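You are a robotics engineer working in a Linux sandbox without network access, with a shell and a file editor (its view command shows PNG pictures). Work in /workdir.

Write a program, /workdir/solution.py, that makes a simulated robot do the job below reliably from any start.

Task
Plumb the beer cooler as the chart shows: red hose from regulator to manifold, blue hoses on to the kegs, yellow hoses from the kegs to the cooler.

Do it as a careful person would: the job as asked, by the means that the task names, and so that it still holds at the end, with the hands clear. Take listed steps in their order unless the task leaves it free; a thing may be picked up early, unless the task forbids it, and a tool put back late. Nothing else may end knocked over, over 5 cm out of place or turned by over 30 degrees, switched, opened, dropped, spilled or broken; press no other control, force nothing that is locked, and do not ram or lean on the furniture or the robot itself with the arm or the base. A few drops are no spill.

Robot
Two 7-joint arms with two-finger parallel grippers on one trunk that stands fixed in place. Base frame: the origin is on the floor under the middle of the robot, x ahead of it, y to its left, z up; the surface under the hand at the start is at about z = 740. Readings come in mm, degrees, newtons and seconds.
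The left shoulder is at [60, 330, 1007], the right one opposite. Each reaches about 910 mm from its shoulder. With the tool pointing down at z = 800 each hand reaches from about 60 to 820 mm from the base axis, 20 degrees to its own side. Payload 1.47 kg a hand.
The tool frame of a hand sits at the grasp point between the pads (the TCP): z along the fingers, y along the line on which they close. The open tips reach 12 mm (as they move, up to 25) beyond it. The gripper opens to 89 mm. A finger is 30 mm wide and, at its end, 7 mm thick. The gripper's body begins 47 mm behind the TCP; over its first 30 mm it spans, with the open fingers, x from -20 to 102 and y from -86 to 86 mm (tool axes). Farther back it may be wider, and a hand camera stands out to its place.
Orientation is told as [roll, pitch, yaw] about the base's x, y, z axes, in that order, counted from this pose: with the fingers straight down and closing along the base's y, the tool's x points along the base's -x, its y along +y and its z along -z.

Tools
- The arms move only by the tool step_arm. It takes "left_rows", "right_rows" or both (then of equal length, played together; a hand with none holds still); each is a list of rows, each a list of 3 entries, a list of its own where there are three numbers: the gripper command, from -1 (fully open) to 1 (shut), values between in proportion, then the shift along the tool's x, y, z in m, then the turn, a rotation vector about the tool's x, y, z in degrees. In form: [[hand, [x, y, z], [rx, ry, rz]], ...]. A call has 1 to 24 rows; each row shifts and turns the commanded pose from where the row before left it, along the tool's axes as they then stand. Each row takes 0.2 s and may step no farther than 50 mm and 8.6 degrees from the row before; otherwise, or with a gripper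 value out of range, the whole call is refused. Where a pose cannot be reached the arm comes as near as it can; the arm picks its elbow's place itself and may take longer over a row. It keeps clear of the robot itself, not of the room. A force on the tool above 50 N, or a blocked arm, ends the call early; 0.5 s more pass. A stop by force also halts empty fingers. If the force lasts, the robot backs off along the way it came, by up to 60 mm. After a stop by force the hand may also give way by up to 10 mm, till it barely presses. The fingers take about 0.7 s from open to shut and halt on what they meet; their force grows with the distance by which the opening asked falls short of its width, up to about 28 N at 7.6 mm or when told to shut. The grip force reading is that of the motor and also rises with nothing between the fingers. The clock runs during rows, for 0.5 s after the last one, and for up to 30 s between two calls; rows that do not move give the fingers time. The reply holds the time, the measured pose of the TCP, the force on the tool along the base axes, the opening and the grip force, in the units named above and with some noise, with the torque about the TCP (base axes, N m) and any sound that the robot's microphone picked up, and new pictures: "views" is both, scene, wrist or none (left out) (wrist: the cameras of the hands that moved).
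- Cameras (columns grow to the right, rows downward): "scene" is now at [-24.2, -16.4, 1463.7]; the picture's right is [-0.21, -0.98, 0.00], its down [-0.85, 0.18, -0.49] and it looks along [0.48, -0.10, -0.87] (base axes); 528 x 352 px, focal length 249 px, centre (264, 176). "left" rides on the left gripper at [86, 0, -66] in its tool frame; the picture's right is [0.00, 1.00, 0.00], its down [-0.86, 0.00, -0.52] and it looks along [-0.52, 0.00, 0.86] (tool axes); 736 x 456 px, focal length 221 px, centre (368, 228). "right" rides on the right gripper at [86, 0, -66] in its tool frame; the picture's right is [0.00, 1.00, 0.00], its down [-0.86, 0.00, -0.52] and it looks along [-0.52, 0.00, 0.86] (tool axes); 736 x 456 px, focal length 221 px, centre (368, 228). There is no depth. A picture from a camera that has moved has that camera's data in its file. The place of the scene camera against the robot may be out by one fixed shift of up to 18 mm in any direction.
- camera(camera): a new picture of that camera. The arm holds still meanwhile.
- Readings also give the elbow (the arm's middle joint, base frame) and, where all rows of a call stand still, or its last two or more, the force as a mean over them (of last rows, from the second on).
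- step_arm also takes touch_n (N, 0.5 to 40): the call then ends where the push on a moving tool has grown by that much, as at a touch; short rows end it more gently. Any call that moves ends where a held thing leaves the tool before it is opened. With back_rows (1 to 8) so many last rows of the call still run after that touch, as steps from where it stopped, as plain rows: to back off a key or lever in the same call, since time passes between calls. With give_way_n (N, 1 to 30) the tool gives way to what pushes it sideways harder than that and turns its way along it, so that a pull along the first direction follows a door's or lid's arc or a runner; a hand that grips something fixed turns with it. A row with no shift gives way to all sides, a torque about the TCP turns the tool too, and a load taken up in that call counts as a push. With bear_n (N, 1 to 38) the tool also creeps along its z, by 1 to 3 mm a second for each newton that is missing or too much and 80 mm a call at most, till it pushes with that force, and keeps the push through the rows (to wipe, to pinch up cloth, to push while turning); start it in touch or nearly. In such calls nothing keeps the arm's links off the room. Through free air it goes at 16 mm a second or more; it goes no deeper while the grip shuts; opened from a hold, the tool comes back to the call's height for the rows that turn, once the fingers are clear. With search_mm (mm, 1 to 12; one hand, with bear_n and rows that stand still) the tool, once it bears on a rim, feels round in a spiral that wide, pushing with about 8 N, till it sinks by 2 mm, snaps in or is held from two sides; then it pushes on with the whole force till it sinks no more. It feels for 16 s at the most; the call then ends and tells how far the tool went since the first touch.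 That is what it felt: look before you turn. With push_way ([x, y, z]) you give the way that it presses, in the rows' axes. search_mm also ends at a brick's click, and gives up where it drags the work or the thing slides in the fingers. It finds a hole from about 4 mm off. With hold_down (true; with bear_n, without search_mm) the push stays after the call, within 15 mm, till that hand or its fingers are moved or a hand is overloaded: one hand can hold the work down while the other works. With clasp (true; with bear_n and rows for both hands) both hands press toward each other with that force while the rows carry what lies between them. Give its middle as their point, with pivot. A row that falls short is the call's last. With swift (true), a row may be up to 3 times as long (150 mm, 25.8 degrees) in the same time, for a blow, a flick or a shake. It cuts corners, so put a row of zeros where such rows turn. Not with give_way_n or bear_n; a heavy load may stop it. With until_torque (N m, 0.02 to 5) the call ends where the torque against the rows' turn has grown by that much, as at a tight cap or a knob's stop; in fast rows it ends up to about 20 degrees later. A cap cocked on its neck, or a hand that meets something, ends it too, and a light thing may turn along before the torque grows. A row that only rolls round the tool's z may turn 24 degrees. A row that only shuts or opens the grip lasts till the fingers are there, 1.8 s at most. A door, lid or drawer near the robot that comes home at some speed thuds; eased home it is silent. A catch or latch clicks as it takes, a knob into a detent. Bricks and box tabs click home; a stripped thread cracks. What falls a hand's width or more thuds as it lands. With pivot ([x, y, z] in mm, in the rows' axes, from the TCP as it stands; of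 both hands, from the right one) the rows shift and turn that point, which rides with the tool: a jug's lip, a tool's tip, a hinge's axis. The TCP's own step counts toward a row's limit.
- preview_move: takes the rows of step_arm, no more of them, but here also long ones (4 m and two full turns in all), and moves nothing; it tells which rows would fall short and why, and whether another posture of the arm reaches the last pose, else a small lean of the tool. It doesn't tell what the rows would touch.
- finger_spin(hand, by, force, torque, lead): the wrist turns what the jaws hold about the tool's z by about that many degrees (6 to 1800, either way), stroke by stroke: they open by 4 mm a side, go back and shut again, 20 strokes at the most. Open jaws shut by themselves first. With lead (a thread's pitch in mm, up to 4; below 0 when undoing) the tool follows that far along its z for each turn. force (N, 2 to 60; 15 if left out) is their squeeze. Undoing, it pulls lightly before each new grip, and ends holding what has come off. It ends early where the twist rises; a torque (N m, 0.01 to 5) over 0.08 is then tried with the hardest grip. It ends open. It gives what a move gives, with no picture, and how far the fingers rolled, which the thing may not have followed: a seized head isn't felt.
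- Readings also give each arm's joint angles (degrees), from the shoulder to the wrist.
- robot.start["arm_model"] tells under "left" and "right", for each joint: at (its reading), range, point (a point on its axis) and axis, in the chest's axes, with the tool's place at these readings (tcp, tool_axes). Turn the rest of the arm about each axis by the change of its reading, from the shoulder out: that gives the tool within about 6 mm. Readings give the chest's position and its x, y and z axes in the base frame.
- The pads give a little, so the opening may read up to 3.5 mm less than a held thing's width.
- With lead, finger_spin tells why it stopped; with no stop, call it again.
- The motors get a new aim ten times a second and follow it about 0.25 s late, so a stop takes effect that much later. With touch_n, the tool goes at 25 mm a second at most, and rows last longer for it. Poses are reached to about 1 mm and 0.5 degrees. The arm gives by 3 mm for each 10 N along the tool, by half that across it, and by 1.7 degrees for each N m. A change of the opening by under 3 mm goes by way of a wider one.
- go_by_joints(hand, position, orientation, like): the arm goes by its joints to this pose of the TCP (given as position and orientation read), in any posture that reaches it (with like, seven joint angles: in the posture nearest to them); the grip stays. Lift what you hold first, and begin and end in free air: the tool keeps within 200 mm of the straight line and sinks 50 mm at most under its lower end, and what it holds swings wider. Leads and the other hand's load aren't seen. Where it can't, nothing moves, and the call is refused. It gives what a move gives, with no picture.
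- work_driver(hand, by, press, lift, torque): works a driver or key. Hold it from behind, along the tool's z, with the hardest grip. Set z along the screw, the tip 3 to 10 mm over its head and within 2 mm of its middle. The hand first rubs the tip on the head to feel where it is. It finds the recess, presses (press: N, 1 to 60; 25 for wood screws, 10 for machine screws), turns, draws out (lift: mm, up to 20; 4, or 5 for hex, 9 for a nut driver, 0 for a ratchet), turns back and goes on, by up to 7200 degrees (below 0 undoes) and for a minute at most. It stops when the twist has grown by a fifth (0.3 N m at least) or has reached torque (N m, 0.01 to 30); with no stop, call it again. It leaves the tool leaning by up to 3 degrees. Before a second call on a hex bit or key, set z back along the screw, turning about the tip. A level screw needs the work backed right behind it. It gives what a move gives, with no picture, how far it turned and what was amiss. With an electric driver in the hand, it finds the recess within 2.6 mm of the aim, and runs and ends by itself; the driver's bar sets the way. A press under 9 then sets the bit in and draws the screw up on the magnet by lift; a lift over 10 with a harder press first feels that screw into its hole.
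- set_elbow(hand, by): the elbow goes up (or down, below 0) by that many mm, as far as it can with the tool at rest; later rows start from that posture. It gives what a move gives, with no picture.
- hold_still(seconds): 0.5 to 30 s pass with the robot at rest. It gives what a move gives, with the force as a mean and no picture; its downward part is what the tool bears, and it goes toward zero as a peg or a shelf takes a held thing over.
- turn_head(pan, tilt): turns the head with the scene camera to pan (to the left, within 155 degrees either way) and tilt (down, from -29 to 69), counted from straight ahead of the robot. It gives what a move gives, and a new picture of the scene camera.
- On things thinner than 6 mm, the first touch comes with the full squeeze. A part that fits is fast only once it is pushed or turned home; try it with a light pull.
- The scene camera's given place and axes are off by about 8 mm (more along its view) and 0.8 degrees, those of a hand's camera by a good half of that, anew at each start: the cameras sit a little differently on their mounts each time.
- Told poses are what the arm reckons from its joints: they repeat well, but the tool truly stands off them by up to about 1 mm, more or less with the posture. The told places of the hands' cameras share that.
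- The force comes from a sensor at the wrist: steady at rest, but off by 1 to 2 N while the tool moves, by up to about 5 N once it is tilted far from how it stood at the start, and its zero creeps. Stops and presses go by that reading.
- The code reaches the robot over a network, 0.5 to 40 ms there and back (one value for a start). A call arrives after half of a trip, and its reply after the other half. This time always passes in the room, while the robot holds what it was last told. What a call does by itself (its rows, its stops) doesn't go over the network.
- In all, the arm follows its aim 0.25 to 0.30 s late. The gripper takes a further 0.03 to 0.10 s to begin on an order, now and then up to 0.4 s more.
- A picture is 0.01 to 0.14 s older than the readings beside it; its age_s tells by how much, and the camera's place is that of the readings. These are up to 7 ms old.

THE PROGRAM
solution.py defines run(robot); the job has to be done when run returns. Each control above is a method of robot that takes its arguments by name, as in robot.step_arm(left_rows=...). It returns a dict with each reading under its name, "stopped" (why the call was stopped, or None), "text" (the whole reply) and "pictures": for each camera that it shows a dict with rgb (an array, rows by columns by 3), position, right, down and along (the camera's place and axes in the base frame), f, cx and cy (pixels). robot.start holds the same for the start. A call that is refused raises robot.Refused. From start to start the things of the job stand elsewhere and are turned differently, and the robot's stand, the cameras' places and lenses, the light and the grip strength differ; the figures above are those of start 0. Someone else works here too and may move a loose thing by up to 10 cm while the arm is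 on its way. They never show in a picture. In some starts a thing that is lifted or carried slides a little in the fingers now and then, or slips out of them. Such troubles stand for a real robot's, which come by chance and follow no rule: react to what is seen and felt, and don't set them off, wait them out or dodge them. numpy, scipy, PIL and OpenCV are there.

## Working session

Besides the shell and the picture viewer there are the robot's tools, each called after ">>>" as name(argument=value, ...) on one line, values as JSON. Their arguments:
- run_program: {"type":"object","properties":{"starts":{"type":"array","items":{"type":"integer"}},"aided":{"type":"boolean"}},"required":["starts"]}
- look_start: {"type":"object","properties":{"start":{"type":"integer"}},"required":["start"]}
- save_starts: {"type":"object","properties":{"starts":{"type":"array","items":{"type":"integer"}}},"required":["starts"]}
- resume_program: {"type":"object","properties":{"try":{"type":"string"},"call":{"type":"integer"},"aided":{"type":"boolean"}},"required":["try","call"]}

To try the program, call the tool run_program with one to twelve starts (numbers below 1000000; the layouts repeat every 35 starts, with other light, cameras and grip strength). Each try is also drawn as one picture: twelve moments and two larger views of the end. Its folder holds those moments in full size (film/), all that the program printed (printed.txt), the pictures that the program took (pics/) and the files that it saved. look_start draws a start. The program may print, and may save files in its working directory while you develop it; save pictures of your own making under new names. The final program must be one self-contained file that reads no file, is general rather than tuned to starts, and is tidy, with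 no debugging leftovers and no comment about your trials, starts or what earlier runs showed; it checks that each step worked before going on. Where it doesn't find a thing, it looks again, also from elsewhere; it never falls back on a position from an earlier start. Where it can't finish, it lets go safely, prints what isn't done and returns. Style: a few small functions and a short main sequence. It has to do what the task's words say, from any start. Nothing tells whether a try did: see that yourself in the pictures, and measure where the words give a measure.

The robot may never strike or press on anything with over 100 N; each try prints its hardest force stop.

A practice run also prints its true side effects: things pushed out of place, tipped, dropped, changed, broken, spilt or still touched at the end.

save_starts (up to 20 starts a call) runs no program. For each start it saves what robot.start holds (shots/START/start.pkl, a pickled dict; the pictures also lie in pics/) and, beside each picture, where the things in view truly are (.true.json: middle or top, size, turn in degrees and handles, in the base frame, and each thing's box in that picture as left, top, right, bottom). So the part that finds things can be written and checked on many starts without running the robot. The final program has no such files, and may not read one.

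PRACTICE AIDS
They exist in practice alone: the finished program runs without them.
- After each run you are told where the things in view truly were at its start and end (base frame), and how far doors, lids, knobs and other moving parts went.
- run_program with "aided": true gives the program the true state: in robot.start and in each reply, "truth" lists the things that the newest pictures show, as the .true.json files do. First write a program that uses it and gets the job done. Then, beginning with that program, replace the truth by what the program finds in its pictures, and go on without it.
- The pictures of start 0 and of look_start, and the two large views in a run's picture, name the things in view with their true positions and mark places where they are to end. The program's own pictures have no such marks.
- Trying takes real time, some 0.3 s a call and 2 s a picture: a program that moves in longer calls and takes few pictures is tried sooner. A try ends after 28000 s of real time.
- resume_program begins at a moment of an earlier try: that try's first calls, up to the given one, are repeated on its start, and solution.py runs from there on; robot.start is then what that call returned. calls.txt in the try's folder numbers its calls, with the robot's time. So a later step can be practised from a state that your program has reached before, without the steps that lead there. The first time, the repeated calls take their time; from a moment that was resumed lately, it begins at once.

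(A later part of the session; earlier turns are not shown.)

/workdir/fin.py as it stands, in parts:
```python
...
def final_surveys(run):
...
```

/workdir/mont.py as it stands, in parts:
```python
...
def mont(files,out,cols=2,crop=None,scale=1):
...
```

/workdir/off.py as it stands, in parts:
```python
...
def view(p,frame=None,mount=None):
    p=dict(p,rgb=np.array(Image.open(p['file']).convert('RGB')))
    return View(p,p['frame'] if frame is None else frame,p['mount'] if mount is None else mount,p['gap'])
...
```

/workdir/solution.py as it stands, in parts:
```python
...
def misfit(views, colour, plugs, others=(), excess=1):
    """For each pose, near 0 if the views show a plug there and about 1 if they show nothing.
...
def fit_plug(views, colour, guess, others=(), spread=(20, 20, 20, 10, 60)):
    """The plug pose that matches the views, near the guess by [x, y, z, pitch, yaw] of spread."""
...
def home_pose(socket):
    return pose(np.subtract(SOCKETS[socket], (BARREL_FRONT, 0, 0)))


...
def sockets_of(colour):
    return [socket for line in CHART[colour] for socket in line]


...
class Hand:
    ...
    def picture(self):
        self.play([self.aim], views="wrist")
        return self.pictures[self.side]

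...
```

```bash
cd /workdir; cmp solution.py v/sol_034.py && echo same; grep -n "open(\|pickle\|truth\|note(" solution.py; OMP_NUM_THREADS=1 python3 - <<'E'
from t_fin import *
S=final_surveys('034_start131'); V=[view(p) for p in S[-1]['views']]
for s in sockets_of('yellow'):
    p=fit_plug(V,'yellow',home_pose(s),spread=(5,.5,.2,1,1)); print(s,'short by %.1f mm'%(home_pose(s)[0,3]-p[0,3]),'misfit %.2f'%misfit(V,'yellow',[p],excess=0)[0])
mont([V[2].picture['rgb'],V[0].picture['rgb']],'v/m.png',2)
E
cmp solution.py v/sol_034.py && echo same
```

```text
same
keg 1 BIERE short by -0.9 mm misfit 0.16
cooler 1 short by -1.0 mm misfit 0.10
keg 2 BIERE short by -1.0 mm misfit 0.05
cooler 2 short by -0.5 mm misfit 0.09
same
```

View /workdir/v/m.png

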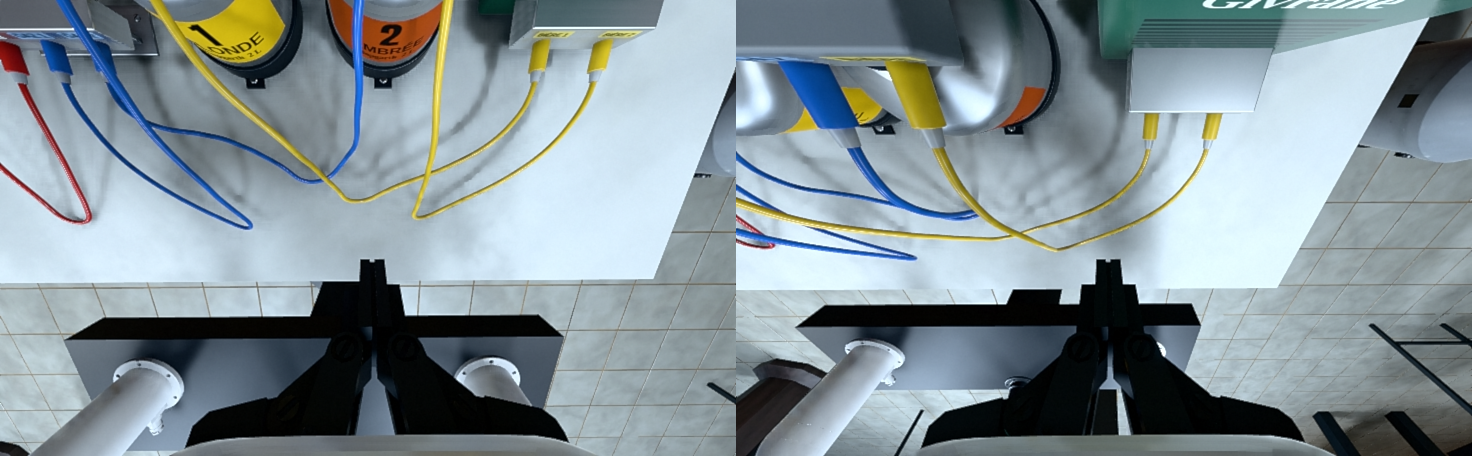

